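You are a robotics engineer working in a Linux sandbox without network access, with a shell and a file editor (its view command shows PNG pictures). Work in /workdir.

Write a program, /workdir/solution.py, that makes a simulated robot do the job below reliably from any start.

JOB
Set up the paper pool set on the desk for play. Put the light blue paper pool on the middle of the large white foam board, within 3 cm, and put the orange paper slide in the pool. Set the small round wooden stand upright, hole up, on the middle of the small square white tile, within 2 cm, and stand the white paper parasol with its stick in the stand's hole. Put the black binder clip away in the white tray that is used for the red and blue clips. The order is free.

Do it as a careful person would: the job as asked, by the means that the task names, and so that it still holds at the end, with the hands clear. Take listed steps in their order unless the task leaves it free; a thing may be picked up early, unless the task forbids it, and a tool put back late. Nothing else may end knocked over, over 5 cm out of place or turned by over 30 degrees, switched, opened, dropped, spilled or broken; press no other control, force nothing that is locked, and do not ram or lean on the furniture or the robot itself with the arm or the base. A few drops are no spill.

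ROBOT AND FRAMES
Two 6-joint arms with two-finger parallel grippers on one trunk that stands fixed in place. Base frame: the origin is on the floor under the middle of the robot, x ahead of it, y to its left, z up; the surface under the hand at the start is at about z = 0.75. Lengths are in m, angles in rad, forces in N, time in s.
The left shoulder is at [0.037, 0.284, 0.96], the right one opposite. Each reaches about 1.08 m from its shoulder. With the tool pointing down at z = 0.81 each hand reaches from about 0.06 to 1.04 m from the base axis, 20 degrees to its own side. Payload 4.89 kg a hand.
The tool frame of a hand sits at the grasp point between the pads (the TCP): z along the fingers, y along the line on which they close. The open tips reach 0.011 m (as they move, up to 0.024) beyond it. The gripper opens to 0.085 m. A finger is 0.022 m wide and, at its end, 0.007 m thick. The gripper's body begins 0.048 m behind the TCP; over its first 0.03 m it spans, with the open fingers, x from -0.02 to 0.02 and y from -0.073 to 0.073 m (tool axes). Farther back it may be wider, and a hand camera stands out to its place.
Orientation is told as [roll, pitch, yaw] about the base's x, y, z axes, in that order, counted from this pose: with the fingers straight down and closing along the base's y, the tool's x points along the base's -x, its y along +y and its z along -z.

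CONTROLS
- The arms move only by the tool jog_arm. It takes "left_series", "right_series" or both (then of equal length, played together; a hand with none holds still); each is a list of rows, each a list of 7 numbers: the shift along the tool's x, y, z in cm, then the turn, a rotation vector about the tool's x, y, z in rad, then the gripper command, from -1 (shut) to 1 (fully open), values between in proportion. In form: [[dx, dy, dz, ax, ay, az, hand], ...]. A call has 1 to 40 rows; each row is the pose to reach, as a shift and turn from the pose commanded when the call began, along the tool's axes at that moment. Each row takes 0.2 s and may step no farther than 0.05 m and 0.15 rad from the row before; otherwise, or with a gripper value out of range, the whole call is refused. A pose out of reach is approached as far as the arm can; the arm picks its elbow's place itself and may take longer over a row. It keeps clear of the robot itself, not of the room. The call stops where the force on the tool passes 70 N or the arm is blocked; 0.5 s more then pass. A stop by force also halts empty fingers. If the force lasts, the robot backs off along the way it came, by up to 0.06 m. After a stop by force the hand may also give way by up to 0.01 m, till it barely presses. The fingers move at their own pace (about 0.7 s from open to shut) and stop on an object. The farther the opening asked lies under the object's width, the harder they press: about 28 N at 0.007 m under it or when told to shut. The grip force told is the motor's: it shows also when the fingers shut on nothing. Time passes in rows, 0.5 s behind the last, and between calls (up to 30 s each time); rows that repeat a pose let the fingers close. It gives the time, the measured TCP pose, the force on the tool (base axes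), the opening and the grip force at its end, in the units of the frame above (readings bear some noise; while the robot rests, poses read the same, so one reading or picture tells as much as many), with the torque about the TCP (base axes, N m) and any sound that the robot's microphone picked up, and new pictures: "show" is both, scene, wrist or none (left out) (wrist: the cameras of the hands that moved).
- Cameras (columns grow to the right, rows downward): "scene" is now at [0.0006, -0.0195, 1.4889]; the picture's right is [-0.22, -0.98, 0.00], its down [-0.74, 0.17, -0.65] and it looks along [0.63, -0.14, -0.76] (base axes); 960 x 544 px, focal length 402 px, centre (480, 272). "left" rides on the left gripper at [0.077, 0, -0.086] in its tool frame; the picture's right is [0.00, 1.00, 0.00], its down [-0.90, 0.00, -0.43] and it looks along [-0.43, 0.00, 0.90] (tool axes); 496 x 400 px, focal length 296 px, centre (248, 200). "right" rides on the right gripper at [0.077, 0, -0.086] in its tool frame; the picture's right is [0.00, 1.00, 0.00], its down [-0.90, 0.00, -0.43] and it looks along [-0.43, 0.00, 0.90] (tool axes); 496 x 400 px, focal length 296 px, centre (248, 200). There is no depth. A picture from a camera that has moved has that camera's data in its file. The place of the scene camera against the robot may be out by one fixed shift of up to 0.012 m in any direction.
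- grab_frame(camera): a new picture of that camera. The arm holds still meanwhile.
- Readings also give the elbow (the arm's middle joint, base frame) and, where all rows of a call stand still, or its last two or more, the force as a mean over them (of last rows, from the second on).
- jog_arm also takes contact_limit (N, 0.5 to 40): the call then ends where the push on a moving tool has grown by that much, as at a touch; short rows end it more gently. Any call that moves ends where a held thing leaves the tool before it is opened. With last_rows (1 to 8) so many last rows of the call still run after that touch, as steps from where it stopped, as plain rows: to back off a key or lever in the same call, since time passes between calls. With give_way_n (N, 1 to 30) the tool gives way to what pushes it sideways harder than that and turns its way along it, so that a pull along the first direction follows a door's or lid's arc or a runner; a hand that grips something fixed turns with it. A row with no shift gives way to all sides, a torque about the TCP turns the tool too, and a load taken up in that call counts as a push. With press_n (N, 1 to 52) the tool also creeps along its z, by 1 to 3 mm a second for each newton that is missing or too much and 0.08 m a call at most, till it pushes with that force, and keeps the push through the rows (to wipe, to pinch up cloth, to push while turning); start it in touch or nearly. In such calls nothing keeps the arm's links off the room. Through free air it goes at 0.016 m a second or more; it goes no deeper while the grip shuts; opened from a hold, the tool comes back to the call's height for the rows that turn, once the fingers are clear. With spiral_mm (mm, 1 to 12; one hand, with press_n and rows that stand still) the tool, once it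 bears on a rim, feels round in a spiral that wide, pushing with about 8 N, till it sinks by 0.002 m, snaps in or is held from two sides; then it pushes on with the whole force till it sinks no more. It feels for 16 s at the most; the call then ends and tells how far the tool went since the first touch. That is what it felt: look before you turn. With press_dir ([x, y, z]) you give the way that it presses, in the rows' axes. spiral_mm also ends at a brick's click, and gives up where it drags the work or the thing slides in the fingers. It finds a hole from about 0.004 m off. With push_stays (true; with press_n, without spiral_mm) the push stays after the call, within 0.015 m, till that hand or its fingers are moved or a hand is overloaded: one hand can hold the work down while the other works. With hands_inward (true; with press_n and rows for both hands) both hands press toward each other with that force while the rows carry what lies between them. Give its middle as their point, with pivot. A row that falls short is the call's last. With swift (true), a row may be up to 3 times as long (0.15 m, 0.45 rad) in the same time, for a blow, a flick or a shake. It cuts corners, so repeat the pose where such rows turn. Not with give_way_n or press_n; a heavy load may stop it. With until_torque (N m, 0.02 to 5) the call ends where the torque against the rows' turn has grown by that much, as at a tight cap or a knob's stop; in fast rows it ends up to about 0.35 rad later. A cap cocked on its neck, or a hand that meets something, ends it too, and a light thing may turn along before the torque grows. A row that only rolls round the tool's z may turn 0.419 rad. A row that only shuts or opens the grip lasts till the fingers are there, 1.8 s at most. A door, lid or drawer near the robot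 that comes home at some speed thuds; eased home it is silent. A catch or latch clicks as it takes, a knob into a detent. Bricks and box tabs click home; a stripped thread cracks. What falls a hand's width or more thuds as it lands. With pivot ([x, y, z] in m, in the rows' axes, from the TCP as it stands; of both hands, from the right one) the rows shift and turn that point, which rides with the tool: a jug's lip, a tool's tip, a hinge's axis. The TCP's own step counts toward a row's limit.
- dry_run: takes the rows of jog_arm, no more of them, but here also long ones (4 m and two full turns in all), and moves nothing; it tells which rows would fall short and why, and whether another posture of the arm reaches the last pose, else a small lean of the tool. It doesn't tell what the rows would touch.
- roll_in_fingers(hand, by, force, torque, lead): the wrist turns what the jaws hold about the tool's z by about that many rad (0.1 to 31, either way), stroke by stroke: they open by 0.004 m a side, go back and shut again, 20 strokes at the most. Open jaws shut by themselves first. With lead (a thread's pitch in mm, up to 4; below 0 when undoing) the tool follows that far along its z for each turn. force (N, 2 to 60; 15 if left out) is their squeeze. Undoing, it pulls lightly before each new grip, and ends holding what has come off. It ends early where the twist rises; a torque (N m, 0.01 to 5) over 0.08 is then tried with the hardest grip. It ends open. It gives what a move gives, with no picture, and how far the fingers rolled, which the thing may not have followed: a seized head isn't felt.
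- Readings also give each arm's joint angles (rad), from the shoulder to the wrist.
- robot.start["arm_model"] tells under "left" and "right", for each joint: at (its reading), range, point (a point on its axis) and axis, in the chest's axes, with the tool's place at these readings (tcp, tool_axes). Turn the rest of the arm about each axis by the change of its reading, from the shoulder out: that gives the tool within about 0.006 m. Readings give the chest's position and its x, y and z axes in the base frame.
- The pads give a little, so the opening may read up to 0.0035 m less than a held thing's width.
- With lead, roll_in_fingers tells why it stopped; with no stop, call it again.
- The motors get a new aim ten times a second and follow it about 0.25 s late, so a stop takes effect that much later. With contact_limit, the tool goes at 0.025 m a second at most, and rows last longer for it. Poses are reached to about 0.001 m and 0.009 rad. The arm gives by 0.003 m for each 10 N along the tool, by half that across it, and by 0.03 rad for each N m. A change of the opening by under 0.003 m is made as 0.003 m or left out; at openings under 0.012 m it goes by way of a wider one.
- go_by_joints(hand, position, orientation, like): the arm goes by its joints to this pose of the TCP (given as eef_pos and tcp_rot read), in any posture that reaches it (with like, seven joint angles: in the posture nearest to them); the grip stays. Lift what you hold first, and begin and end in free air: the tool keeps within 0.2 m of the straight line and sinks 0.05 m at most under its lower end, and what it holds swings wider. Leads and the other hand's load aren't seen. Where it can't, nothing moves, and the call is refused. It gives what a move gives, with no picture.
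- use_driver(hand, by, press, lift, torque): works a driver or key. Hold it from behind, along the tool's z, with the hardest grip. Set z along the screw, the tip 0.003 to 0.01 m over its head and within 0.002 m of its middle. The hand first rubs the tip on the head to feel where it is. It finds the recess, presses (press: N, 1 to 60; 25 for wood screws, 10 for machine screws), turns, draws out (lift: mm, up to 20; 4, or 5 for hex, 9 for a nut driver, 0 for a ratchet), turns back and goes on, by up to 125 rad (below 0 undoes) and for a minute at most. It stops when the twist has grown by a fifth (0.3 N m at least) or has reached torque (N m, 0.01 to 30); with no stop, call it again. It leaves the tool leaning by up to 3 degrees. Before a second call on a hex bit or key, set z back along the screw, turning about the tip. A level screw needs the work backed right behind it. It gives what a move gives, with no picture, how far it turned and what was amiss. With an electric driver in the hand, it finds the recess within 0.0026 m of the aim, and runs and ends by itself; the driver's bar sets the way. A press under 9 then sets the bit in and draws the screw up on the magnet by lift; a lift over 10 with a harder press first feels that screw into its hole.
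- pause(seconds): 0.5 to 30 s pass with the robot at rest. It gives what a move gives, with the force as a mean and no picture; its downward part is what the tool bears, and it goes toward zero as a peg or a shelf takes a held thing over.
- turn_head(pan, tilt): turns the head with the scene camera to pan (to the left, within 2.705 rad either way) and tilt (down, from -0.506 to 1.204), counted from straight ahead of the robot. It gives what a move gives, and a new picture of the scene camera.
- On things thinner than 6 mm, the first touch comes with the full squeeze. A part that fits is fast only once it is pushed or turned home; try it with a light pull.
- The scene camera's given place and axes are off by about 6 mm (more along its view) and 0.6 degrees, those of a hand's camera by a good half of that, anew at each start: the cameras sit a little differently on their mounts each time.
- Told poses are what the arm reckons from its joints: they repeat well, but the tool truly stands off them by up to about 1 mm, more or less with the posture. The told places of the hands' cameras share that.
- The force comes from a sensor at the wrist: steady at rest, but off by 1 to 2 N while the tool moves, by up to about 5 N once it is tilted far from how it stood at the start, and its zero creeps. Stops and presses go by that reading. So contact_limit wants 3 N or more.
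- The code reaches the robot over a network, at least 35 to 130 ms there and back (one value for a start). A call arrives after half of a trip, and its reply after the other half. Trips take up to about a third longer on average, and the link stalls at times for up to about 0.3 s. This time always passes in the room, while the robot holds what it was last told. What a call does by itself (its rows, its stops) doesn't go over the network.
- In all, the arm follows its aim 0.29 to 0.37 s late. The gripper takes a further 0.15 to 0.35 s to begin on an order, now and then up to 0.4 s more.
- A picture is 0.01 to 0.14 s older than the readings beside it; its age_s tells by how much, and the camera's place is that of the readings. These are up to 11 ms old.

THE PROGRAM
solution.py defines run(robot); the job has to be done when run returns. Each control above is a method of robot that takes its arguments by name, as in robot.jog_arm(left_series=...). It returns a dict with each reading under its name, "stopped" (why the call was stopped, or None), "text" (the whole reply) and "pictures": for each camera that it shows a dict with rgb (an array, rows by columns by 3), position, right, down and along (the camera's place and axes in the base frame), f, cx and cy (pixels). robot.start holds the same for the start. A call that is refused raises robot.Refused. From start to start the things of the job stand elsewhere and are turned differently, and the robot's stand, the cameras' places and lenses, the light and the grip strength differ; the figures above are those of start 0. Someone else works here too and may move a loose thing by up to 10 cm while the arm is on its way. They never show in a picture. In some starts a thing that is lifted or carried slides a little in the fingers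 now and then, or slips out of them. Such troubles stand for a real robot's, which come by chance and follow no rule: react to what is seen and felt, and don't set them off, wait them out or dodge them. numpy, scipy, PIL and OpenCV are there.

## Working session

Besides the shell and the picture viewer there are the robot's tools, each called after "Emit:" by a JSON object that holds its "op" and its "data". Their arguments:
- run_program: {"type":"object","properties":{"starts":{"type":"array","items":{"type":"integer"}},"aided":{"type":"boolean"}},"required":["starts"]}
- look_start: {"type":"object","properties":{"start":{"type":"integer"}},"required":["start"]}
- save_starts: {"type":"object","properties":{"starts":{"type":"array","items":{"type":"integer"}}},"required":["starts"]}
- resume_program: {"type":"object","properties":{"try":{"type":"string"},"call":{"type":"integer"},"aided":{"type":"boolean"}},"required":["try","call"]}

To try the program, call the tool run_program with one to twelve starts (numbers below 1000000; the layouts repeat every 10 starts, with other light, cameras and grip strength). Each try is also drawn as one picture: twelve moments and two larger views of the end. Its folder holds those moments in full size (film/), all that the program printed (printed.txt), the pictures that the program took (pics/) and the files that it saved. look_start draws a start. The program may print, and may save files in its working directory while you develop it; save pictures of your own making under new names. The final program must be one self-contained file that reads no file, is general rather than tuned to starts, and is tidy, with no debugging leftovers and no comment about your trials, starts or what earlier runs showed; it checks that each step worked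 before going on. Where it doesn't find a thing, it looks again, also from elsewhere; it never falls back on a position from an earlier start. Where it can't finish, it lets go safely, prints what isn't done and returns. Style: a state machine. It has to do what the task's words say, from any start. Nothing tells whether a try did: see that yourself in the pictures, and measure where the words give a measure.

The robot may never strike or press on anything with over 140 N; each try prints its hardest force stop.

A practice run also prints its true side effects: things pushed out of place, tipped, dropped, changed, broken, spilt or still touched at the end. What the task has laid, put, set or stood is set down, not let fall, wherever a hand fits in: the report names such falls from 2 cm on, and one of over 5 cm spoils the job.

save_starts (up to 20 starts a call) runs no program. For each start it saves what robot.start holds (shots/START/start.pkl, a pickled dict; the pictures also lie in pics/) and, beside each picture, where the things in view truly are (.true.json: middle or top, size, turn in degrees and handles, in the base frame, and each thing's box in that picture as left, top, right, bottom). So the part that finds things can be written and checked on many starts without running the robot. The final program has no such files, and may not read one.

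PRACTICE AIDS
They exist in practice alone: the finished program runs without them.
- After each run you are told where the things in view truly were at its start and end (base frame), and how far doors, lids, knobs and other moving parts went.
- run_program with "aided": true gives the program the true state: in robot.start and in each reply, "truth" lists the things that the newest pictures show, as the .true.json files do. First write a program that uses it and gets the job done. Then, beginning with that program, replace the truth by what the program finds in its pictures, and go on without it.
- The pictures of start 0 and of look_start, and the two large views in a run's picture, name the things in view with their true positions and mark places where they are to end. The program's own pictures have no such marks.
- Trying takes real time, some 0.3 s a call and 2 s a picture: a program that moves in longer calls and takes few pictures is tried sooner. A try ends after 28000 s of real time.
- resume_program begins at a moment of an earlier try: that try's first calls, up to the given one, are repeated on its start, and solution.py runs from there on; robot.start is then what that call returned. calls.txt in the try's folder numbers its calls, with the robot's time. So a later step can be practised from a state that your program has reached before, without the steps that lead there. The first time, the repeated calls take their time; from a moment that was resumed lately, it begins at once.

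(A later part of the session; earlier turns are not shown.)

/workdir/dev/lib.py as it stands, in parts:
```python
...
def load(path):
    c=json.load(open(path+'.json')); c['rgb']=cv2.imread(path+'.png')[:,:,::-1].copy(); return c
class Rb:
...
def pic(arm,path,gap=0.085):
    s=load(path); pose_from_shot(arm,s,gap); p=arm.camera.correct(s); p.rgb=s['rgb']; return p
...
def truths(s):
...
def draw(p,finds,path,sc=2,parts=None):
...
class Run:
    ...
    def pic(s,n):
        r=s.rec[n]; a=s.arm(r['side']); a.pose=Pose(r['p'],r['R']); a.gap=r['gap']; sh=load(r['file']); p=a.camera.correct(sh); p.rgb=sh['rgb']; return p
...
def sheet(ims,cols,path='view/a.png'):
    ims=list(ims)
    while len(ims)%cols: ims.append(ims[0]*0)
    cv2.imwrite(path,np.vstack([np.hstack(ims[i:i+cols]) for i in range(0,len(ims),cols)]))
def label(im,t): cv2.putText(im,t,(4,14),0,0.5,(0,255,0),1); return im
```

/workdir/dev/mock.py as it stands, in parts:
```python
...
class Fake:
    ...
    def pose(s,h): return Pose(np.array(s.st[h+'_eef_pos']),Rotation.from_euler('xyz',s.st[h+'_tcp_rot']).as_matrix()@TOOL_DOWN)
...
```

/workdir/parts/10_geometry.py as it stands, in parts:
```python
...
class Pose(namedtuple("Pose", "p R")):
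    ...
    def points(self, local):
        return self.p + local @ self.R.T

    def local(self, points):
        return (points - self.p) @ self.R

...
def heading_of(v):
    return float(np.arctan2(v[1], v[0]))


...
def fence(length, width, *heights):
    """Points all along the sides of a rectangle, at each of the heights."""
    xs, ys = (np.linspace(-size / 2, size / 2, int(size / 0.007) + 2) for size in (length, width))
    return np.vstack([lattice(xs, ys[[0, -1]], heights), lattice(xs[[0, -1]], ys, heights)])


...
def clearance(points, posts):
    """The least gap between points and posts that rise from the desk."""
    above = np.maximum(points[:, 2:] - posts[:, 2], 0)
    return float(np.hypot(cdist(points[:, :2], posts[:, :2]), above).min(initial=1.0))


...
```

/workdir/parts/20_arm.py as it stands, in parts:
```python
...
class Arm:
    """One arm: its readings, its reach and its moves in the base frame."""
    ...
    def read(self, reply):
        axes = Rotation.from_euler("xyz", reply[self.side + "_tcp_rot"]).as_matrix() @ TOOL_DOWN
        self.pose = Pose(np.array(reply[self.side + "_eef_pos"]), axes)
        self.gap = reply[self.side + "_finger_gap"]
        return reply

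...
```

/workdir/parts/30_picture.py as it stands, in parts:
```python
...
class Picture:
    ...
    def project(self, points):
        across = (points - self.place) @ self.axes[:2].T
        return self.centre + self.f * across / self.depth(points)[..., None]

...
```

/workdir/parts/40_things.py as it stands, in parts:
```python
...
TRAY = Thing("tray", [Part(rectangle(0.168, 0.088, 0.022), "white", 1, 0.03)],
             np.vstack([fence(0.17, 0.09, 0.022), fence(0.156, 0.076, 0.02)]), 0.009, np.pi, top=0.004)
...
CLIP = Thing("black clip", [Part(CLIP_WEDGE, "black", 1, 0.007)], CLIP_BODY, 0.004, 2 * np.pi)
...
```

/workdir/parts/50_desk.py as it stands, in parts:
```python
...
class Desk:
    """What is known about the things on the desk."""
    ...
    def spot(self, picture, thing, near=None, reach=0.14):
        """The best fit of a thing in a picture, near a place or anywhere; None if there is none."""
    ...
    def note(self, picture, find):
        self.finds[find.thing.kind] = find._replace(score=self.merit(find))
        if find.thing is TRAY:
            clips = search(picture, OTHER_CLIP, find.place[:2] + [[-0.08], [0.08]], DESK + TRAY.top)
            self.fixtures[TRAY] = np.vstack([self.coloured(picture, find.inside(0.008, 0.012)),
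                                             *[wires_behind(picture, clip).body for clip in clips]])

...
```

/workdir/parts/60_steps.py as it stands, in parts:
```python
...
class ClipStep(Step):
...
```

```bash
cd /workdir && cat parts/40_things.py parts/50_desk.py
```

```text
# ---------------------------------------------------------------- things

Part = namedtuple("Part", "corners cue weight half")
"""A convex piece of a thing: its corners, its cue, its say in a match, its half thickness."""


class Thing:
    """A thing's look (parts, main one first) and its body (points on its surface).

    grain is the step of a search for it, period the turn that leaves it looking
    the same, and top the height at which other things rest on or in it.
    """

    def __init__(self, name, parts, body, grain, period, top=None):
        self.name, self.parts, self.body = name, parts, body
        self.grain, self.period, self.top = grain, period, top
        self.radius = np.linalg.norm(body[:, :2], axis=1).max()
        self.half = np.abs(parts[0].corners[:, :2]).max(0)
        self.kind, self.postures, self.righting = self, [self], SAME

    def may_fall(self, rest, parts, righting):
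        """Add the posture in which the thing may come to rest after a fall.

        righting is the change of pose with which it is to be put down again.
        """
        fallen = Thing(self.name, posed(parts, rest), rest.points(self.body), self.grain, 2 * np.pi)
        fallen.kind, fallen.righting = self, righting
        self.postures.append(fallen)


class Find(namedtuple("Find", "thing place yaw score")):
    """Where a thing was seen, and how well it matched."""

    @property
    def pose(self):
        return Pose(self.place, turn(UP, self.yaw))

    @property
    def body(self):
        return self.pose.points(self.thing.body)

    def covers(self, points, margin=0.0):
        return bool((np.abs(self.pose.local(points)[..., :2]) < self.thing.half + margin).all())

    def inside(self, margin, z):
        """Points spread over the footprint, at a height above its bottom."""
        xs, ys = (np.arange(margin - half, half - margin, 0.003) for half in self.thing.half)
        return self.pose.points(lattice(xs, ys, [z]))


def posed(parts, pose):
    return [part._replace(corners=pose.points(part.corners)) for part in parts]


STAND_HEIGHT, HOLE_DEPTH = 0.026, 0.022
STAND_TOP = Part(rings((0.015, STAND_HEIGHT), (0.015, STAND_HEIGHT - 0.004)), "beech", 0.5, 0.005)
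STAND_FOOT = Part(rings((0.021, 0.0), (0.021, 0.004)), "beech", 0.5, 0.005)
HOLE = Part(rings((0.004, STAND_HEIGHT)), "dark", 0.45, 0.003)

CLIP_WEDGE = mirrored([(-0.0095, 0.016, 0.001), (-0.0095, 0.016, 0.014), (0.0095, 0.016, 0.0075)])
WIRE_LOOP = rings((0.0065, 0.001), (0.0045, 0.001)) - 0.0195 * X
UPPER_WIRE = rings((0.006, 0.022), count=8) - 0.0125 * X
CLIP_BODY = np.vstack([fence(0.019, 0.032, 0.0, 0.014), WIRE_LOOP[:16:2], UPPER_WIRE])

CANOPY = Part(np.vstack([rings((0.036, 0.084)), 0.105 * UP]), "canopy", 0.45, 0.008)
FINIAL = Part(rings((0.0025, 0.105), (0.0025, 0.114), count=8), "lilac", 0.2, 0.002)
SLEEVE = Part(rings((0.0028, 0.0), (0.0028, 0.008), count=8), "lilac", 0.2, 0.002)
STICK = Part(rings((0.002, 0.01), (0.002, 0.05), count=8), "beech", 0.15, 0.0018)
STICK_END = Part(rings((0.002, 0.009), (0.002, 0.022)), "beech", 0.15, 0.0018)
LYING = Pose(np.array([-0.08, 0.0, 0.0025]), turn(Y, np.radians(66.7)))
"""The foot and the axes of the parasol as it lies on its rim."""

BOARD = Thing("foam board", [Part(rectangle(0.24, 0.17, 0.005), "pale", 1, 0.05)],
              fence(0.24, 0.17, 0.005), 0.012, np.pi, top=0.005)
TILE = Thing("tile", [Part(rectangle(0.07, 0.07, 0.006), "white", 1, 0.02)],
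             fence(0.07, 0.07, 0.006), 0.006, np.pi / 2, top=0.006)
TRAY = Thing("tray", [Part(rectangle(0.168, 0.088, 0.022), "white", 1, 0.03)],
             np.vstack([fence(0.17, 0.09, 0.022), fence(0.156, 0.076, 0.02)]), 0.009, np.pi, top=0.004)
POOL = Thing("pool", [Part(rectangle(0.166, 0.139, 0.034), "cyan", 1, 0.04)],
             fence(0.166, 0.139, 0.0, 0.034), 0.012, np.pi, top=0.001)
SLIDE = Thing("slide",
              [Part(mirrored([(-0.062, 0.019, 0.007), (-0.062, 0.0145, 0.0), (0.04, 0.018, 0.026),
                              (0.05, 0.0135, 0.021), (0.062, 0.014, 0.007), (0.055, 0.014, 0.0)]),
                    "orange", 1, 0.012)],
              fence(0.124, 0.036, 0.0, 0.024), 0.007, 2 * np.pi)
CLIP = Thing("black clip", [Part(CLIP_WEDGE, "black", 1, 0.007)], CLIP_BODY, 0.004, 2 * np.pi)
OTHER_CLIP = Thing("coloured clip", [Part(CLIP_WEDGE, "coloured", 1, 0.007)], CLIP_BODY, 0.004, 2 * np.pi)
STAND = Thing("stand", [Part(rings((0.021, 0.001), (0.015, STAND_HEIGHT)), "beech", 0.55, 0.012), HOLE],
              rings((0.021, 0.0), (0.015, STAND_HEIGHT), (0.005, STAND_HEIGHT)), 0.004, 0)
PARASOL = Thing("parasol", posed([CANOPY, FINIAL, SLEEVE, STICK], LYING),
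                LYING.points(np.vstack([rings((0.037, 0.084), (0.02, 0.095), count=24),
                                        lattice([0], [0], np.linspace(0, 0.114, 16))])), 0.006, 2 * np.pi)

ON_END = Pose(np.array([0.0, 0.0075, 0.016]), turn(X, np.pi / 2))
CLIP.may_fall(ON_END, CLIP.parts, SAME)

ON_SIDE = Pose(np.array([-0.012, 0.0, 0.019]), turn(Y, np.radians(114)))
ON_EDGE = Pose(0.008 * UP, turn(Y, np.radians(22)))     # let go so, the stand settles upright
STAND.may_fall(ON_SIDE, [STAND.parts[0], STAND_FOOT, STAND_TOP], ON_EDGE @ ON_SIDE.inverse())

ON_CANOPY = Pose(np.array([-0.06, 0.0, 0.0864]), turn(Y, np.radians(138)))
UPTURNED = ON_CANOPY @ LYING.inverse()
PARASOL.may_fall(UPTURNED, posed([CANOPY, SLEEVE, STICK], LYING), UPTURNED.inverse())

STANDING_PARASOL = rings((0.05, 0.094), (0.03, 0.104), (0.012, 0.119), count=24)

THINGS = (BOARD, TRAY, POOL, TILE, SLIDE, CLIP, STAND, PARASOL)


# ---------------------------------------------------------------- fitting things to pictures

SIDES = np.array([level(heading)[:2] for heading in around(36)])
PROBES = (np.arange(36) + 0.5) / 36


def outline(pixels):
    """Evenly spread points and outward normals on the convex hull of each set of pixels."""
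    corners = np.take_along_axis(pixels, (pixels @ SIDES.T).argmax(1)[..., None], 1)
    edges = np.roll(corners, -1, 1) - corners
    lengths = np.linalg.norm(edges, axis=2) + 1e-6
    ends = np.cumsum(lengths, 1)
    walked = PROBES * ends[:, -1:]
    index = (ends[:, None] < walked[..., None]).sum(2)
    rows = np.arange(len(pixels))[:, None]
    along = edges[rows, index] / lengths[rows, index, None]
    past = walked - (ends - lengths)[rows, index]
    return corners[rows, index] + past[..., None] * along, along[..., ::-1] * [1, -1]


def contrast(picture, part, poses, spread):
    """How a part at poses (x, y, z, yaw) stands out along its outline: -1 to 1, NaN if unseen."""
    spin = Rotation.from_rotvec(poses[:, 3:] * UP).as_matrix()
    points = poses[:, None, :3] + part.corners @ spin.transpose(0, 2, 1)
    edge, normal = outline(picture.project(points))
    scale = picture.f / picture.depth(points.mean(1))[:, None, None]
    outward = np.maximum(spread * scale, 1.5)
    inward = np.minimum(outward, part.half * scale)
    cue = picture.cue(part.cue)
    inner, outer = picture.sample(cue, edge - inward * normal), picture.sample(cue, edge + outward * normal)
    return np.tanh(1.6 * (inner - outer))


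def match(picture, parts, poses, spread, needed=0.7):
    """How well parts match at poses, up to 1; less than the needed share in view scores less."""
    total = np.zeros(len(poses))
    for part in parts:
        values = contrast(picture, part, poses, spread)
        seen = np.maximum((~np.isnan(values)).sum(1), needed * len(PROBES))
        total += part.weight * np.nansum(values, 1) / seen
    return total / sum(part.weight for part in parts)


def judge(picture, thing, pose, needed):
    """The match of a thing at one pose, lessened where a stretch of its outline is missing."""
    spread = min(0.6 * thing.grain, 0.005)
    score = match(picture, thing.parts, pose[None], spread, needed)[0]
    values = np.nan_to_num(contrast(picture, thing.parts[0], pose[None], spread)[0], nan=score)
    weakest = np.mean([np.roll(values, k) for k in range(7)], axis=0).min()
    return 0.7 * score + 0.3 * min(weakest, score)


def refine(picture, thing, place, yaw, reach, swing, needed=0.7):
    """The best fit of a thing within a reach and a swing of a pose."""
    grain = min(thing.grain / 2, 0.004)
    tick = min(grain / thing.radius, 0.1) if thing.period else 0.0
    shifts = np.arange(-reach, reach + 1e-6, max(grain, reach / 4))
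    turns = np.arange(-swing, swing, 1.3 * tick) if tick else [0.0]
    poses = np.r_[place, yaw] + lattice(shifts, shifts, [0.0], turns)
    scores = match(picture, thing.parts, poses, 1.4 * max(grain, reach / 4), needed)
    starts = [poses[np.argmax(scores)]]
    if swing > np.pi / 2:
        opposite = np.cos(poses[:, 3] - starts[0][3]) < 0
        starts.append(poses[np.argmax(np.where(opposite, scores, -1))])

    def score(trials):
        return sum(match(picture, thing.parts, trials, spread, needed) for spread in (0.0012, 1.2 * grain))

    fits = [climb(score, start, [grain / 2, grain / 2, 0, tick / 2]) for start in starts]
    pose, _ = max(fits, key=lambda fit: fit[1])
    return Find(thing, pose[:3], pose[3], judge(picture, thing, pose, needed))


def search(picture, thing, area, z):
    """The best few fits of a thing within an area, at the height of a surface."""
    main = thing.parts[0]
    spots = lattice(*[np.arange(low, high, thing.grain) for low, high in area.T], [z])
    middle = main.corners.mean(0)
    core = rings((1.2 * main.half, middle[2]), count=8)
    cover = np.nan_to_num(picture.sample(picture.cue(main.cue), picture.project(spots[:, None] + core)))
    cover = np.minimum(cover, 1).mean(1)
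    size = np.linalg.norm(main.corners[:, :2], axis=1).max()
    yaws = np.arange(0, thing.period, 1.6 * thing.grain / size) if thing.period else np.zeros(1)
    order = np.argsort(-cover)[:20000 // len(yaws)]
    spots = spots[order[cover[order] > 0.3]]
    if not len(spots):
        return []
    poses = np.c_[np.repeat(spots, len(yaws), 0), np.tile(yaws, len(spots))]
    scores = np.hstack([match(picture, [main], poses[k:k + 4000], thing.grain)
                        for k in range(0, len(poses), 4000)])
    finds = []
    while len(finds) < 4 and scores.max() > max(0.25, *[0.7 * find.score for find in finds], 0):
        best = poses[np.argmax(scores)]
        swing = np.pi if thing.period > np.pi else 0.2
        finds.append(refine(picture, thing, best[:3], best[3], thing.grain, swing))
        scores[np.linalg.norm(poses[:, :2] - best[:2], axis=1) < 0.02] = 0
    return finds


def wires_behind(picture, find):
    """A clip looks much the same both ways round; the loop of its wire tells which is right."""
    both = [find, find._replace(yaw=find.yaw + np.pi)]
    best = max(both, key=lambda way: np.nansum(picture.values("wire", way.pose.points(WIRE_LOOP))))
    return refine(picture, find.thing, best.place, best.yaw, 0.004, 0.1)


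def sight(picture, parts, origin, reach):
    """How far parts appear shifted across the line of sight: the two axes, the shift, the match."""
    ray = unit(origin + parts[0].corners.mean(0) - picture.place)
    side = unit(np.cross(ray, UP))
    axes = np.array([side, np.cross(side, ray)])

    def score(shifts, spread=0.001):
        return match(picture, parts, np.c_[origin + shifts @ axes, np.zeros(len(shifts))], spread)

    trials = lattice(*[np.arange(-reach, reach, 0.001)] * 2)
    shift, _ = climb(score, trials[np.argmax(score(trials, 0.002))], [0.0005] * 2)
    return axes, shift, score(shift[None], 0.0025)[0]


# ---------------------------------------------------------------- the desk

LIKELY, SURE = 0.35, 0.5


class Desk:
    """What is known about the things on the desk."""

    def __init__(self):
        self.finds = {}         # the last sighting of each thing
        self.fixtures = {}      # further points to keep clear of
        self.handled = set()    # the things that fingers have been at, which may have fallen over

    def floor(self, thing, place):
        """The height of the surface on which a thing would rest there."""
        if thing in (BOARD, TILE, TRAY):
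            return DESK
        return max([DESK] + [find.place[2] + base.top for base, find in self.finds.items()
                             if base.top and base is not thing and find.covers(place)])

    def posts(self, without):
        """Points on all that a hand has to keep clear of."""
        bodies = [find.body for thing, find in self.finds.items() if thing is not without]
        return np.vstack([np.empty((0, 3)), *bodies, *self.fixtures.values()])

    @staticmethod
    def coloured(picture, points):
        return points[picture.values("coloured", points) > 0.5]

    def plausible(self, picture, find):
        """The tray holds coloured clips, the black clip is none, the tile is no part of a larger thing."""
        if find.thing is TRAY:
            return len(self.coloured(picture, find.inside(0.008, 0.012))) > 15
        if find.thing.kind is CLIP:
            middle = find.inside(0.003, 0.01)
            beside = picture.values("black", find.pose.points(fence(0.042, 0.054, 0.007)))
            return (len(self.coloured(picture, middle)) < 0.3 * len(middle)
                    and (find.place[2] > DESK or (beside < 0.6).mean() > 0.85))
        if find.thing is TILE:
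            return not any(base.covers(find.place) for base in self.finds.values()
                           if base.thing in (BOARD, TRAY))
        return True

    def spot(self, picture, thing, near=None, reach=0.14):
        """The best fit of a thing in a picture, near a place or anywhere; None if there is none."""
        area = DESK_AREA if near is None else near[:2] + [[-reach], [reach]]
        z = DESK if near is None else self.floor(thing, near)
        finds = []
        for posture in thing.postures if thing in self.handled else [thing]:
            for find in search(picture, posture, area, z):
                rise = self.floor(thing, find.place) - z
                if abs(rise) > 0.001:
                    find = refine(picture, posture, find.place + rise * UP, find.yaw, 0.006, 0.1)
                if find.score > LIKELY and self.plausible(picture, find):
                    finds.append(wires_behind(picture, find) if posture is CLIP else find)
        return max(finds, key=lambda find: find.score, default=None)

    def merit(self, find):
        """A match counts as much as a better one that was made in the same place."""
        known = self.finds.get(find.thing.kind)
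        same = known and known.thing is find.thing and apart(known.place, find.place) < 0.012
        return max(find.score, known.score) if same else find.score

    def note(self, picture, find):
        self.finds[find.thing.kind] = find._replace(score=self.merit(find))
        if find.thing is TRAY:
            clips = search(picture, OTHER_CLIP, find.place[:2] + [[-0.08], [0.08]], DESK + TRAY.top)
            self.fixtures[TRAY] = np.vstack([self.coloured(picture, find.inside(0.008, 0.012)),
                                             *[wires_behind(picture, clip).body for clip in clips]])

    def note_parasol(self, standing):
        """Once it stands, the parasol is only something to keep clear of."""
        self.fixtures.pop(PARASOL, None)
        if standing:
            self.finds.pop(PARASOL, None)
            self.fixtures[PARASOL] = self.finds[STAND].place + STANDING_PARASOL

    def free_spots(self, find):
        """Bare places for a thing in the middle part of the desk, the nearest first."""
        thing = find.thing.kind
        spots = lattice(np.arange(0.5, 0.8, 0.04), np.arange(-0.28, 0.29, 0.04), [DESK])
        posts = self.posts(without=thing)
        free = [spot for spot in spots if self.floor(thing, spot) == DESK
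                and clearance(spot[None], posts) > thing.radius + 0.02]
        return sorted(free, key=lambda spot: apart(spot, spots.mean(0)) + 0.5 * apart(spot, find.place))
```

```bash
cd /workdir && cat parts/10_geometry.py && cat dev/lib.py && sed -n 1,200p parts/20_arm.py
```

```text
# ---------------------------------------------------------------- geometry

X, Y, UP = np.eye(3)
TOOL_DOWN = np.diag([-1.0, 1.0, -1.0])


class Pose(namedtuple("Pose", "p R")):
    """A place and the axes that go with it."""

    def __matmul__(self, other):
        return Pose(self.points(other.p), self.R @ other.R)

    def points(self, local):
        return self.p + local @ self.R.T

    def local(self, points):
        return (points - self.p) @ self.R

    def inverse(self):
        return Pose(-self.p @ self.R, self.R.T)

    def shifted(self, by):
        return Pose(self.p + by, self.R)

    def backed(self, distance):
        return self.shifted(-distance * self.R[:, 2])


SAME = Pose(np.zeros(3), np.eye(3))


def unit(v):
    return np.asarray(v, float) / np.linalg.norm(v)


def level(heading):
    """The horizontal unit vector with this heading."""
    return np.array([np.cos(heading), np.sin(heading), 0.0])


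def heading_of(v):
    return float(np.arctan2(v[1], v[0]))


def turn(axis, angle):
    return Rotation.from_rotvec(unit(axis) * angle).as_matrix()


def apart(a, b):
    """The horizontal distance between two points."""
    return float(np.hypot(a[0] - b[0], a[1] - b[1]))


def ramp(x, low, high):
    return np.clip((x - low) / (high - low), 0.0, 1.0)


def lattice(*axes):
    return np.stack(np.meshgrid(*axes, indexing="ij"), -1).reshape(-1, len(axes))


def around(count):
    return np.arange(count) * 2 * np.pi / count


def rings(*circles, count=16):
    """Points on (radius, height) circles round the z axis."""
    spokes = np.array([level(heading) for heading in around(count)])
    return np.vstack([radius * spokes + z * UP for radius, z in circles])


def rectangle(length, width, z):
    return lattice([-length / 2, length / 2], [-width / 2, width / 2], [z])


def fence(length, width, *heights):
    """Points all along the sides of a rectangle, at each of the heights."""
    xs, ys = (np.linspace(-size / 2, size / 2, int(size / 0.007) + 2) for size in (length, width))
    return np.vstack([lattice(xs, ys[[0, -1]], heights), lattice(xs[[0, -1]], ys, heights)])


def mirrored(points):
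    return np.vstack([points, np.array(points) * [1, -1, 1]])


def clearance(points, posts):
    """The least gap between points and posts that rise from the desk."""
    above = np.maximum(points[:, 2:] - posts[:, 2], 0)
    return float(np.hypot(cdist(points[:, :2], posts[:, :2]), above).min(initial=1.0))


def headroom(points, posts):
    """How far points must rise to pass over the posts near them."""
    near = cdist(points[:, :2], posts[:, :2]) < 0.02
    return float((posts[:, 2] - points[:, 2:])[near].max(initial=DESK - points[:, 2].min()))


def climb(score, start, steps, rounds=3):
    """Maximise a score of many candidates at once on ever finer grids."""
    best, steps = np.array(start, float), np.array(steps, float)
    for _ in range(rounds):
        trials = best + lattice(*[[0, -s, s, -2 * s, 2 * s] if s else [0] for s in steps])
        scores = score(trials)
        best, steps = trials[np.argmax(scores)], steps / 2
    return best, float(scores.max())


import sys, json, glob, os, pickle, time
for f in sorted(glob.glob('parts/[0-7]*.py')): exec(compile(open(f).read(),f,'exec'))
np.set_printoptions(precision=4,suppress=True,linewidth=200)
def load(path):
    c=json.load(open(path+'.json')); c['rgb']=cv2.imread(path+'.png')[:,:,::-1].copy(); return c
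class Rb:
    Refused=KeyError
    def __init__(s,n): s.start=pickle.load(open(f'shots/{n}/start.pkl' if isinstance(n,int) else n,'rb'))
def pose_from_shot(arm,shot,gap):
    r,d,a=(np.array(shot[k]) for k in('right','down','along'))
    x=-0.902*d-0.431*a; z=-0.431*d+0.902*a
    R=np.column_stack([unit(x),unit(r),unit(z)]); arm.pose=Pose(np.array(shot['position'])-R@np.array([0.0765,0,-0.0857]),R); arm.gap=gap
def pic(arm,path,gap=0.085):
    s=load(path); pose_from_shot(arm,s,gap); p=arm.camera.correct(s); p.rgb=s['rgb']; return p
NAMES={'foam base board':BOARD,'drip tile':TILE,'clip tray':TRAY,'paper pool':POOL,'paper slide':SLIDE,'binder clip':CLIP,'wooden parasol stand':STAND,'paper parasol':PARASOL}
def truths(s):
    T={}
    for k in (s,(s+10)%20):
      for c in('scene','left','right'):
        for t in json.load(open(f'shots/{k}/pics/000_{c}.true.json'))['things']:
            if 'centre' not in t and 'top' not in t: continue
            p=np.array(t.get('centre',t.get('top')))
            if t['name'] in NAMES and not(t['name']=='binder clip' and p[2]>.76):
                th=NAMES[t['name']]; yaw=np.radians(t.get('yaw',-23.4)); p[2]=DESK
                if th is PARASOL: yaw=0.467; p=p+0.028*level(yaw)
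                if th is SLIDE: p=p-0.006*level(yaw)
                if th is CLIP: yaw+=np.pi
                T[th]=Find(th,p,yaw,1)
    return T
def draw(p,finds,path,sc=2,parts=None):
    im=cv2.resize(p.rgb[:,:,::-1].copy(),None,fx=sc,fy=sc,interpolation=cv2.INTER_CUBIC)
    for f in finds:
        if f is None: continue
        for part in f.thing.parts:
            px=(p.project(f.pose.points(part.corners))+0.5)*sc-0.5
            cv2.polylines(im,[cv2.convexHull((px*16).astype(np.int32))],True,(0,255,0),1,cv2.LINE_AA,4)
        cv2.putText(im,'%s %.2f'%(f.thing.name,f.score),tuple(int(v) for v in px.min(0)),0,0.5,(0,255,255),1)
    if path: cv2.imwrite(path,im)
    return im
class Run:
    def __init__(s,name):
        s.dir=glob.glob(f'runs/{name}*')[0]; s.rec={r['n']:r for r in pickle.load(open(s.dir+'/rec.pkl','rb'))}
        fs=sorted((f[:-4] for f in glob.glob(s.dir+'/pics/*.png') if '/000_' not in f),key=lambda f:int(f.split('/')[-1].split('_')[0]))
        for r,f in zip(s.rec.values(),fs): r['file']=f
        s._arms={}
    def arm(s,side):
        if side not in s._arms: s._arms[side]=Arm(Rb(s.dir+'/start.pkl'),side)
        return s._arms[side]
    def pic(s,n):
        r=s.rec[n]; a=s.arm(r['side']); a.pose=Pose(r['p'],r['R']); a.gap=r['gap']; sh=load(r['file']); p=a.camera.correct(sh); p.rgb=sh['rgb']; return p
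    def desk(s,n):
        d=Desk(); by={t.name:t for t in THINGS}; d.finds={by[k]:Find(by[k],*v) for k,v in s.rec[n]['finds'].items()}; return d
def sheet(ims,cols,path='view/a.png'):
    ims=list(ims)
    while len(ims)%cols: ims.append(ims[0]*0)
    cv2.imwrite(path,np.vstack([np.hstack(ims[i:i+cols]) for i in range(0,len(ims),cols)]))
def label(im,t): cv2.putText(im,t,(4,14),0,0.5,(0,255,0),1); return im
# ---------------------------------------------------------------- arms

FULL_GAP = 0.085
WRIST_RADIUS = 0.045
CAMERA_MOUNT = np.array([0.077, 0.0, -0.086])


def tip_reach(gap):
    """How far the finger tips reach beyond the TCP at this opening."""
    return 0.024 - 0.057 + np.sqrt(0.057 ** 2 - (gap / 2 - 0.005) ** 2)


def hand_body(gap):
    """Points on the fingers, the palm, the camera and the cable plug, in the tool frame."""
    profile = ((0, 0), (0.007, 0), (0.009, 0.016), (0.017, 0.021), (0.028, 0.041), (0.033, 0.07))
    finger = [(x, gap / 2 + out, tip_reach(gap) - back)
              for x in np.linspace(-0.011, 0.011, 5) for out, back in profile]
    return np.vstack([mirrored(finger),
                      rings((0.038, -0.085), (0.04, -0.12), (0.04, -0.16), (0.045, -0.2), count=12),
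                      lattice([0.06, 0.095], [-0.02, 0.0, 0.02], [-0.075, -0.11]),
                      lattice([-0.052], [-0.015, 0.0, 0.015], [-0.1, -0.13])])


def viewpoint(target, heading, distance, lean, slant=0.26):
    """The tool pose from which the camera sees a target along a heading.

    The tool leans from the vertical, and the line of sight slants from the tool.
    """
    R = turn(UP, heading) @ turn(Y, -lean) @ TOOL_DOWN
    sight = np.array([-np.sin(slant), 0.0, np.cos(slant)])
    return Pose(target - R @ (distance * sight + CAMERA_MOUNT), R)


class Arm:
    """One arm: its readings, its reach and its moves in the base frame."""

    def __init__(self, robot, side):
        self.robot, self.side = robot, side
        self.partner = None
        self.read(robot.start)
        self.jaws_aim = FULL_GAP
        model = robot.start["arm_model"][side]
        points = np.array(model["point"]) + robot.start["chest position"]
        tcp = np.array(model["tcp"]) + robot.start["chest position"]
        across = np.array(model["axis"][1])
        flat = points - np.outer(points @ across, across)
        self.shoulder = points[0]
        self.offset = (points[6] - points[0]) @ across
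        self.span = np.linalg.norm(flat[3] - flat[1]) + np.linalg.norm(flat[4] - flat[3])
        self.wrist_link = apart(points[6], points[5])
        self.hand_length = points[5, 2] - tcp[2]
        self.twist_limit = model["range"][6][1] - 0.05
        self.outward = np.sign(self.shoulder[1])
        self.rest = Pose(np.array([0.45, 0.64 * self.outward, DESK + 0.24]), TOOL_DOWN)
        self.camera = HandCamera(self)

    def read(self, reply):
        axes = Rotation.from_euler("xyz", reply[self.side + "_tcp_rot"]).as_matrix() @ TOOL_DOWN
        self.pose = Pose(np.array(reply[self.side + "_eef_pos"]), axes)
        self.gap = reply[self.side + "_finger_gap"]
        return reply

    def posture(self, pose):
        """The arm plane's heading with the three wrist angles, and the two wrist points."""
        x, y, z = pose.R.T
        outer = pose.p - self.hand_length * z
        radius = max(apart(outer, self.shoulder), 0.15)
        heading = heading_of(outer - self.shoulder) - np.arcsin(self.offset / radius)
        across = level(heading + np.pi / 2)
        link = unit(np.cross(z, across))
        angles = np.array([heading, np.arctan2(link[2], link @ level(heading)),
                           np.arcsin(z @ across), np.arctan2(-y @ link, -x @ link)])
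        return angles, outer, outer - self.wrist_link * link - self.offset * across

    @staticmethod
    def axes_of(angles):
        heading, pitch, swing, twist = angles
        return (Rotation.from_euler("ZYX", [heading, -pitch, swing]).as_matrix()
                @ turn(UP, twist) @ TOOL_DOWN)

    def twist(self, pose):
        return self.posture(pose)[0][3]

    def stretch(self, pose):
        return apart(self.posture(pose)[1], self.shoulder)

    def reaches(self, pose, spare=0.01):
        (_, pitch, swing, twist), outer, inner = self.posture(pose)
        underside = min(outer[2], inner[2] - 0.055 * max(0.0, np.sin(pitch))) - WRIST_RADIUS
        return (0.3 < np.linalg.norm(inner - self.shoulder) < self.span - spare
                and abs(swing) < 1.3 and abs(twist) < self.twist_limit
                and underside > DESK + 0.055 and outer[0] > 0.22 and pose.p[1] * self.outward > -0.4)

    def path(self, stops, step):
        """An eased path through poses on which the wrist stays within its range."""
        knots = np.array([np.r_[pose.p, self.posture(pose)[0]] for pose in stops])
        legs = np.diff(knots, axis=0)
        lengths = np.maximum(np.linalg.norm(legs[:, :3], axis=1), np.abs(legs[:, 3:]).sum(1) / 3.3)
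        marks = np.r_[0, np.cumsum(lengths + 1e-9)]
        rows = np.arange(int(np.ceil(marks[-1] / step)) + 2)
        pace = np.minimum(1.0, (np.minimum(rows, rows[::-1]) + 1) / 2.5)
        walked = marks[-1] * np.cumsum(pace) / pace.sum()
        states = np.array([np.interp(walked, marks, column) for column in knots.T]).T
        return [Pose(state[:3], self.axes_of(state[3:])) for state in states]

    def play(self, poses, **options):
        """Send poses as rows; returns why the arm stopped early, or None."""
        grip = 2 * self.jaws_aim / FULL_GAP - 1
        while poses:
            rows = []
            for pose in poses[:40]:
                spin = Rotation.from_matrix(self.pose.R.T @ pose.R).as_rotvec()
                if rows and np.linalg.norm(spin) > 2.6:
                    break
                rows.append([*(100 * self.pose.local(pose.p)).tolist(), *spin.tolist(), grip])
            poses = poses[len(rows):]
            reply = self.read(self.robot.jog_arm(**{self.side + "_series": rows}, **options))
            if reply["stopped"]:
                return reply["stopped"]
        return None

    def move(self, *stops, step=0.02):
        """Move through free air."""
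        stopped = self.play(self.path([self.pose, *stops], step) + [stops[-1]])
        if stopped or np.linalg.norm(self.pose.p - stops[-1].p) > 0.015:
            raise Trouble(f"the {self.side} arm did not arrive: {stopped or 'out of reach'}")

    def travel(self, goal):
        """Take the empty hand to a pose, over all that stands on the desk."""
        high = [pose.shifted(max(0, TRAVEL_HEIGHT - pose.p[2]) * UP) for pose in (self.pose, goal)]
        if np.linalg.norm(goal.p - self.pose.p) > 0.01 or np.abs(goal.R - self.pose.R).max() > 0.05:
            self.move(*high, goal, step=0.04)

    def feel(self, goal, step=0.005):
        """Move slowly until the goal or a touch; returns the distance that was left."""
        self.play(self.path([self.pose, goal], step), contact_limit=3.5)
        return float(np.linalg.norm(goal.p - self.pose.p))

    def jaws(self, gap):
        self.jaws_aim = gap
        self.play([self.pose])
        self.play([self.pose])

    def park(self):
        self.jaws_aim = FULL_GAP
        self.travel(self.rest)
```

```bash
cd /workdir && sed -n 1,200p parts/30_picture.py; cat runs/012_start3000/pics/091_right.json
```

```text
# ---------------------------------------------------------------- pictures

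def closed(image):
    """The image with its thin dark lines filled in."""
    return cv2.morphologyEx(image, cv2.MORPH_CLOSE, np.ones((7, 7), np.uint8))


class Picture:
    """A camera picture with colours told against the wood of the desk.

    light is the log brightness, cool the log of blue over red, and tint the
    log of magenta over green. Each cue is about 1 on its kind of thing.
    """

    CUES = {
        "white": lambda light, cool, tint: (np.clip(cool / 0.22, 0, 2) * ramp(light, -1.4, -0.9)
                                            * ramp(np.abs(tint), 0.2, 0.12)),
        "pale": lambda light, cool, tint: (np.clip(cool / 0.3, 0, 1.2) * ramp(light, -1.4, -0.9)
                                           * ramp(tint, 0.2, 0.12)),
        "cyan": lambda light, cool, tint: ramp(tint, -0.03, -0.13) * ramp(cool, 0.25, 0.45),
        "orange": lambda light, cool, tint: (np.clip((0.25 * np.minimum(light, 0) - cool) / 0.3, 0, 2)
                                             * ramp(tint, 0.6, 0.4) * ramp(tint, -0.3, -0.18)),
        "black": lambda light, cool, tint: closed(ramp(light, -0.4, -1.2) * ramp(cool, -0.08, 0.1)
                                                  * ramp(cool, 0.85, 0.65) * ramp(np.abs(tint), 0.35, 0.2)),
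        "beech": lambda light, cool, tint: (np.clip(-tint / 0.06, 0, 1.2) * ramp(tint, -0.4, -0.25)
                                            * ramp(cool, 0.32, 0.2)),
        "canopy": lambda light, cool, tint: (np.clip(cool / 0.22, 0, 2) * ramp(light, -1.6, -1.1)
                                             * ramp(tint + 0.5 * np.maximum(light, 0), -0.06, 0.02)),
        "lilac": lambda light, cool, tint: np.clip(tint / 0.09, 0, 2) * ramp(light, -1.4, -0.9),
        "dark": lambda light, cool, tint: -light / 0.8,
        "coloured": lambda light, cool, tint: closed(np.maximum(ramp(tint, 0.2, 0.4), ramp(cool, 0.65, 0.9))),
        "wire": lambda light, cool, tint: closed(light) + closed(-light),
    }

    def __init__(self, shot, wood=None):
        self.place = np.array(shot["position"], float)
        self.axes = np.array([shot["right"], shot["down"], shot["along"]], float)
        self.f, self.centre = shot["f"], np.array([shot["cx"], shot["cy"]]) - 0.5
        rgb = shot["rgb"].astype(np.float32) + 6
        r, g, b = np.moveaxis(np.log(cv2.GaussianBlur(rgb, (0, 0), 0.9)), 2, 0)
        raw = np.array([np.log(cv2.GaussianBlur(rgb.mean(2), (0, 0), 0.6)), b - r, r + b - 2 * g])
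        self.wood = self.wood_colour(raw) if wood is None else wood.copy()
        bare = (np.abs(raw[1] - self.wood[1]) < 0.08) & (np.abs(raw[2] - self.wood[2]) < 0.05)
        if bare.mean() > 0.05:
            self.wood[0] = np.percentile(raw[0][bare], 65)
        self.channels = raw - self.wood[:, None, None].astype(np.float32)
        self.hidden = np.zeros(raw.shape[1:], np.uint8)
        self.cues = {}

    def wood_colour(self, raw):
        spots = lattice(np.linspace(0.45, 0.95, 50), np.linspace(-0.5, 0.4, 90), [DESK])
        pixels = self.project(spots)[:, None]
        samples = np.hstack([self.sample(channel, pixels) for channel in raw])
        samples = samples[~np.isnan(samples[:, 0])]
        samples = samples[samples[:, 0] > np.percentile(samples[:, 0], 80) - 0.7]
        typical = np.percentile(samples[:, 1], 30)
        return np.median(samples[np.abs(samples[:, 1] - typical) < 0.1], axis=0)

    def depth(self, points):
        return np.maximum((points - self.place) @ self.axes[2], 0.01)

    def project(self, points):
        across = (points - self.place) @ self.axes[:2].T
        return self.centre + self.f * across / self.depth(points)[..., None]

    def hide(self, corners):
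        """Leave out what lies behind this convex body."""
        hull = cv2.convexHull(self.project(corners).round().astype(np.int32))
        cv2.fillConvexPoly(self.hidden, hull, 1)
        self.cues.clear()

    def cue(self, name):
        if name not in self.cues:
            values = self.CUES[name](*self.channels)
            self.cues[name] = np.where(self.hidden, np.nan, values).astype(np.float32)
        return self.cues[name]

    @staticmethod
    def sample(image, pixels):
        """Values at a table of pixels; NaN where nothing is seen."""
        pixels = np.clip(pixels, -9, 9999).astype(np.float32)
        return np.vstack([cv2.remap(image, pixels[k:k + 30000], None, cv2.INTER_LINEAR,
                                    borderMode=cv2.BORDER_CONSTANT, borderValue=np.nan)
                          for k in range(0, len(pixels), 30000)])

    def values(self, name, points):
        """A cue where these points appear; NaN for those out of sight."""
        return self.sample(self.cue(name), self.project(points)[None])[0]


class HandCamera:
    """A hand's camera, its place corrected by where it sees its own open fingers."""

    def __init__(self, arm):
        self.arm = arm
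        first = Picture(arm.robot.start["pictures"][arm.side])
        self.wood = first.wood
        self.shift = self.shift_from_fingers(first)

    def shift_from_fingers(self, picture):
        half = self.arm.gap / 2
        edges = np.array([[(0.0105, half + 0.002, 0.01), (0.0105, half + 0.006, 0.01)],
                          [(0.007, half, 0.01), (-0.007, half, 0.01)],
                          [(-0.0105, half, 0.004), (-0.0105, half, -0.02)]])
        edges = np.vstack([edges, edges[:, ::-1] * [1, -1, 1]])
        spots = edges[:, :1] + np.linspace(0, 1, 8)[:, None] * (edges[:, 1:] - edges[:, :1])
        dark = np.minimum(-picture.channels[0], 1.0)

        def score(shifts, gap):
            pixels = picture.project(self.arm.pose.points(spots - shifts[:, None, None]))
            along = pixels[:, :, -1:] - pixels[:, :, :1]
            inward = gap * along[..., ::-1] * [1, -1] / np.linalg.norm(along, axis=-1, keepdims=True)
            inner, outer = (picture.sample(dark, (pixels + s * inward).reshape(len(shifts), -1, 2))
                            for s in (1, -1))
            return np.nan_to_num(np.tanh(inner - outer)).mean(1)

        trials = lattice(*[np.arange(-0.014, 0.0141, 0.001)] * 3)
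        shift, fit = climb(lambda s: score(s, 1.2), trials[np.argmax(score(trials, 2.5))], [0.0005] * 3)
        return shift if fit > 0.25 else np.zeros(3)

    def correct(self, shot):
        arm = self.arm
        picture = Picture(shot, self.wood)
        picture.place += arm.pose.R @ self.shift
        half, tip = arm.gap / 2, tip_reach(arm.gap)
        pad = lattice([-0.012, 0.012], [half - 0.001, half + 0.009], [tip - 0.001, tip - 0.042])
        back = lattice([-0.015, 0.015], [half + 0.002, half + 0.017], [tip - 0.018, tip - 0.045])
        link = np.vstack([lattice([-0.014, 0.016], [half + 0.002, half + 0.028], [tip - 0.041]),
                          lattice([-0.014, 0.016], [0.012, 0.075], [-0.06])])
        for body in (pad, back, link):
            for side in (1, -1):
                picture.hide(arm.pose.points(body * [1, side, 1]))
        return picture

    def take(self):
        return self.correct(self.arm.robot.grab_frame(camera=self.arm.side)["pictures"][self.arm.side])


{"position": [0.4165, -0.3459, 0.9909], "right": [-0.1959, 0.9806, 0.0004], "down": [0.8846, 0.1765, 0.4316], "along": [0.4232, 0.0849, -0.902], "f": 295.9, "cx": 248.0, "cy": 200.0, "age_s": 0.022}
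```

Emit:
{"op": "save_starts", "data": {"starts": [3000,3001,3002,3003,3004,3005,3006,3007,3008,3009]}}

```text
shots/3000: start.pkl, pics/000_scene.true.json, pics/000_right.true.json, pics/000_left.true.json
shots/3001: start.pkl, pics/000_scene.true.json, pics/000_right.true.json, pics/000_left.true.json
shots/3002: start.pkl, pics/000_scene.true.json, pics/000_right.true.json, pics/000_left.true.json
shots/3003: start.pkl, pics/000_scene.true.json, pics/000_right.true.json, pics/000_left.true.json
shots/3004: start.pkl, pics/000_scene.true.json, pics/000_right.true.json, pics/000_left.true.json
shots/3005: start.pkl, pics/000_scene.true.json, pics/000_right.true.json, pics/000_left.true.json
shots/3006: start.pkl, pics/000_scene.true.json, pics/000_right.true.json, pics/000_left.true.json
shots/3007: start.pkl, pics/000_scene.true.json, pics/000_right.true.json, pics/000_left.true.json
shots/3008: start.pkl, pics/000_scene.true.json, pics/000_right.true.json, pics/000_left.true.json
shots/3009: start.pkl, pics/000_scene.true.json, pics/000_right.true.json, pics/000_left.true.json
```

```bash
cd /workdir && cat > dev/trayspot.py <<'EOF'
exec(open('dev/lib.py').read())
ims=[]
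for s in range(3000,3010):
    d0=f'runs/012_start{s}'
    rb=Rb(s); arms={k:Arm(rb,k) for k in('left','right')}
    T=truths(s%10)
    shown=0
    for f in sorted(glob.glob(d0+'/pics/*.png'))[3:]:
        side=f[:-4].split('_')[-1]; sh=load(f[:-4])
        pos,al=np.array(sh['position']),np.array(sh['along'])
        if not 0.95<pos[2]<1.02: continue
        a=arms[side]; p=pic(a,f[:-4])
        px=p.project(T[TRAY].place)
        if abs(px[0]-248)>40 or abs(px[1]-150)>60: continue
        d=Desk(); find=d.spot(p,TRAY,T[TRAY].place)
        if not find: continue
        d.note(p,find)
        goals=ClipStep().goals(d)
        posts=np.vstack([find.body,d.fixtures[TRAY]])
        needs=np.vstack([CLIP.body, fence(0.022, 0.058, 0.003)])
        print(s,f[-13:],'tray err',find.place[:2]-T[TRAY].place[:2],[(np.round(find.pose.local(g.p)[:2]*1000).tolist(),round(float(np.degrees(heading_of(find.pose.R.T@g.R[:,0])))),round(1000*clearance(g.points(needs),posts),1)) for g in goals])
        im=draw(p,[find],None,2)
        for q in (p.project(d.fixtures[TRAY])+.5)*2: cv2.circle(im,tuple(int(v) for v in q),1,(0,255,255),-1)
        for q in (p.project(goals[0].points(needs))+.5)*2: cv2.circle(im,tuple(int(v) for v in q),2,(255,0,255),-1)
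        ims.append(label(im[0:600,200:800].copy(),str(s))); break
sheet(ims,4)
EOF
python dev/trayspot.py
```

```text
3000 091_right.png tray err [-0.0295 -0.014 ] [([-57.0, 0.0], 180, 9.0), ([-54.0, -0.0], 180, 9.0), ([-42.0, -0.0], 0, 9.0), ([-39.0, 0.0], 0, 9.0), ([-51.0, -0.0], 180, 8.5), ([-36.0, -0.0], 0, 8.4)]
3001 072_right.png tray err [0.    0.001] [([-9.0, -4.0], 14, 3.9), ([-18.0, -4.0], 151, 3.6), ([-15.0, 4.0], -166, 3.1), ([-6.0, 4.0], -29, 3.0)]
3002 072_right.png tray err [0.0005 0.0005] [([-18.0, 4.0], 180, 4.0), ([-6.0, 4.0], -29, 3.7), ([-9.0, 4.0], -29, 3.5), ([-18.0, -0.0], -166, 3.5), ([-15.0, 4.0], -166, 3.5), ([-18.0, -0.0], 166, 3.3)]
3003 070_right.png tray err [0.     0.0015] [([-9.0, -4.0], 14, 3.7), ([-6.0, 4.0], -29, 3.7), ([-18.0, -4.0], 151, 3.6), ([-15.0, 4.0], -166, 3.5), ([-18.0, 0.0], 180, 3.4), ([-15.0, -0.0], -166, 3.3)]
3004 /069_left.png tray err [0.0015 0.002 ] [([6.0, -4.0], 151, 3.7), ([18.0, -4.0], 0, 3.6), ([9.0, -4.0], 151, 3.5), ([15.0, -4.0], 14, 3.5), ([3.0, -0.0], 166, 3.1), ([18.0, 0.0], 14, 3.1)]
3005 /079_left.png tray err [-0.0005  0.    ] [([-9.0, -4.0], 14, 3.9), ([-3.0, 4.0], -29, 3.8), ([-18.0, 0.0], 180, 3.7), ([-6.0, 4.0], -29, 3.7), ([-12.0, 0.0], -151, 3.6), ([-18.0, -4.0], 151, 3.6)]
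3006 072_right.png tray err [-0.0015  0.    ] [([-12.0, 0.0], -151, 3.8), ([-6.0, 4.0], -29, 3.7), ([-15.0, -4.0], 151, 3.7), ([-9.0, -4.0], 14, 3.6), ([-9.0, -4.0], 29, 3.5), ([-18.0, -4.0], 151, 3.5)]
3007 072_right.png tray err [ 0.0005 -0.0005] [([-6.0, 4.0], -29, 3.7), ([-18.0, 0.0], 151, 3.5), ([-9.0, -4.0], 29, 3.5), ([-15.0, 4.0], -166, 3.5), ([-15.0, 0.0], -166, 3.3), ([-18.0, -4.0], 151, 3.3)]
3008 /069_left.png tray err [0.0005 0.0005] [([12.0, 0.0], 29, 3.8), ([6.0, -4.0], 151, 3.7), ([15.0, 0.0], 14, 3.6), ([9.0, -4.0], 151, 3.5), ([15.0, -4.0], 29, 3.5), ([15.0, -4.0], 14, 3.5)]
3009 071_right.png tray err [0.    0.002] [([15.0, -4.0], 0, 4.4), ([15.0, 0.0], 0, 3.8), ([6.0, -4.0], 151, 3.7), ([12.0, -4.0], 14, 3.6), ([15.0, -4.0], 29, 3.5), ([18.0, 4.0], -14, 3.5)]
```

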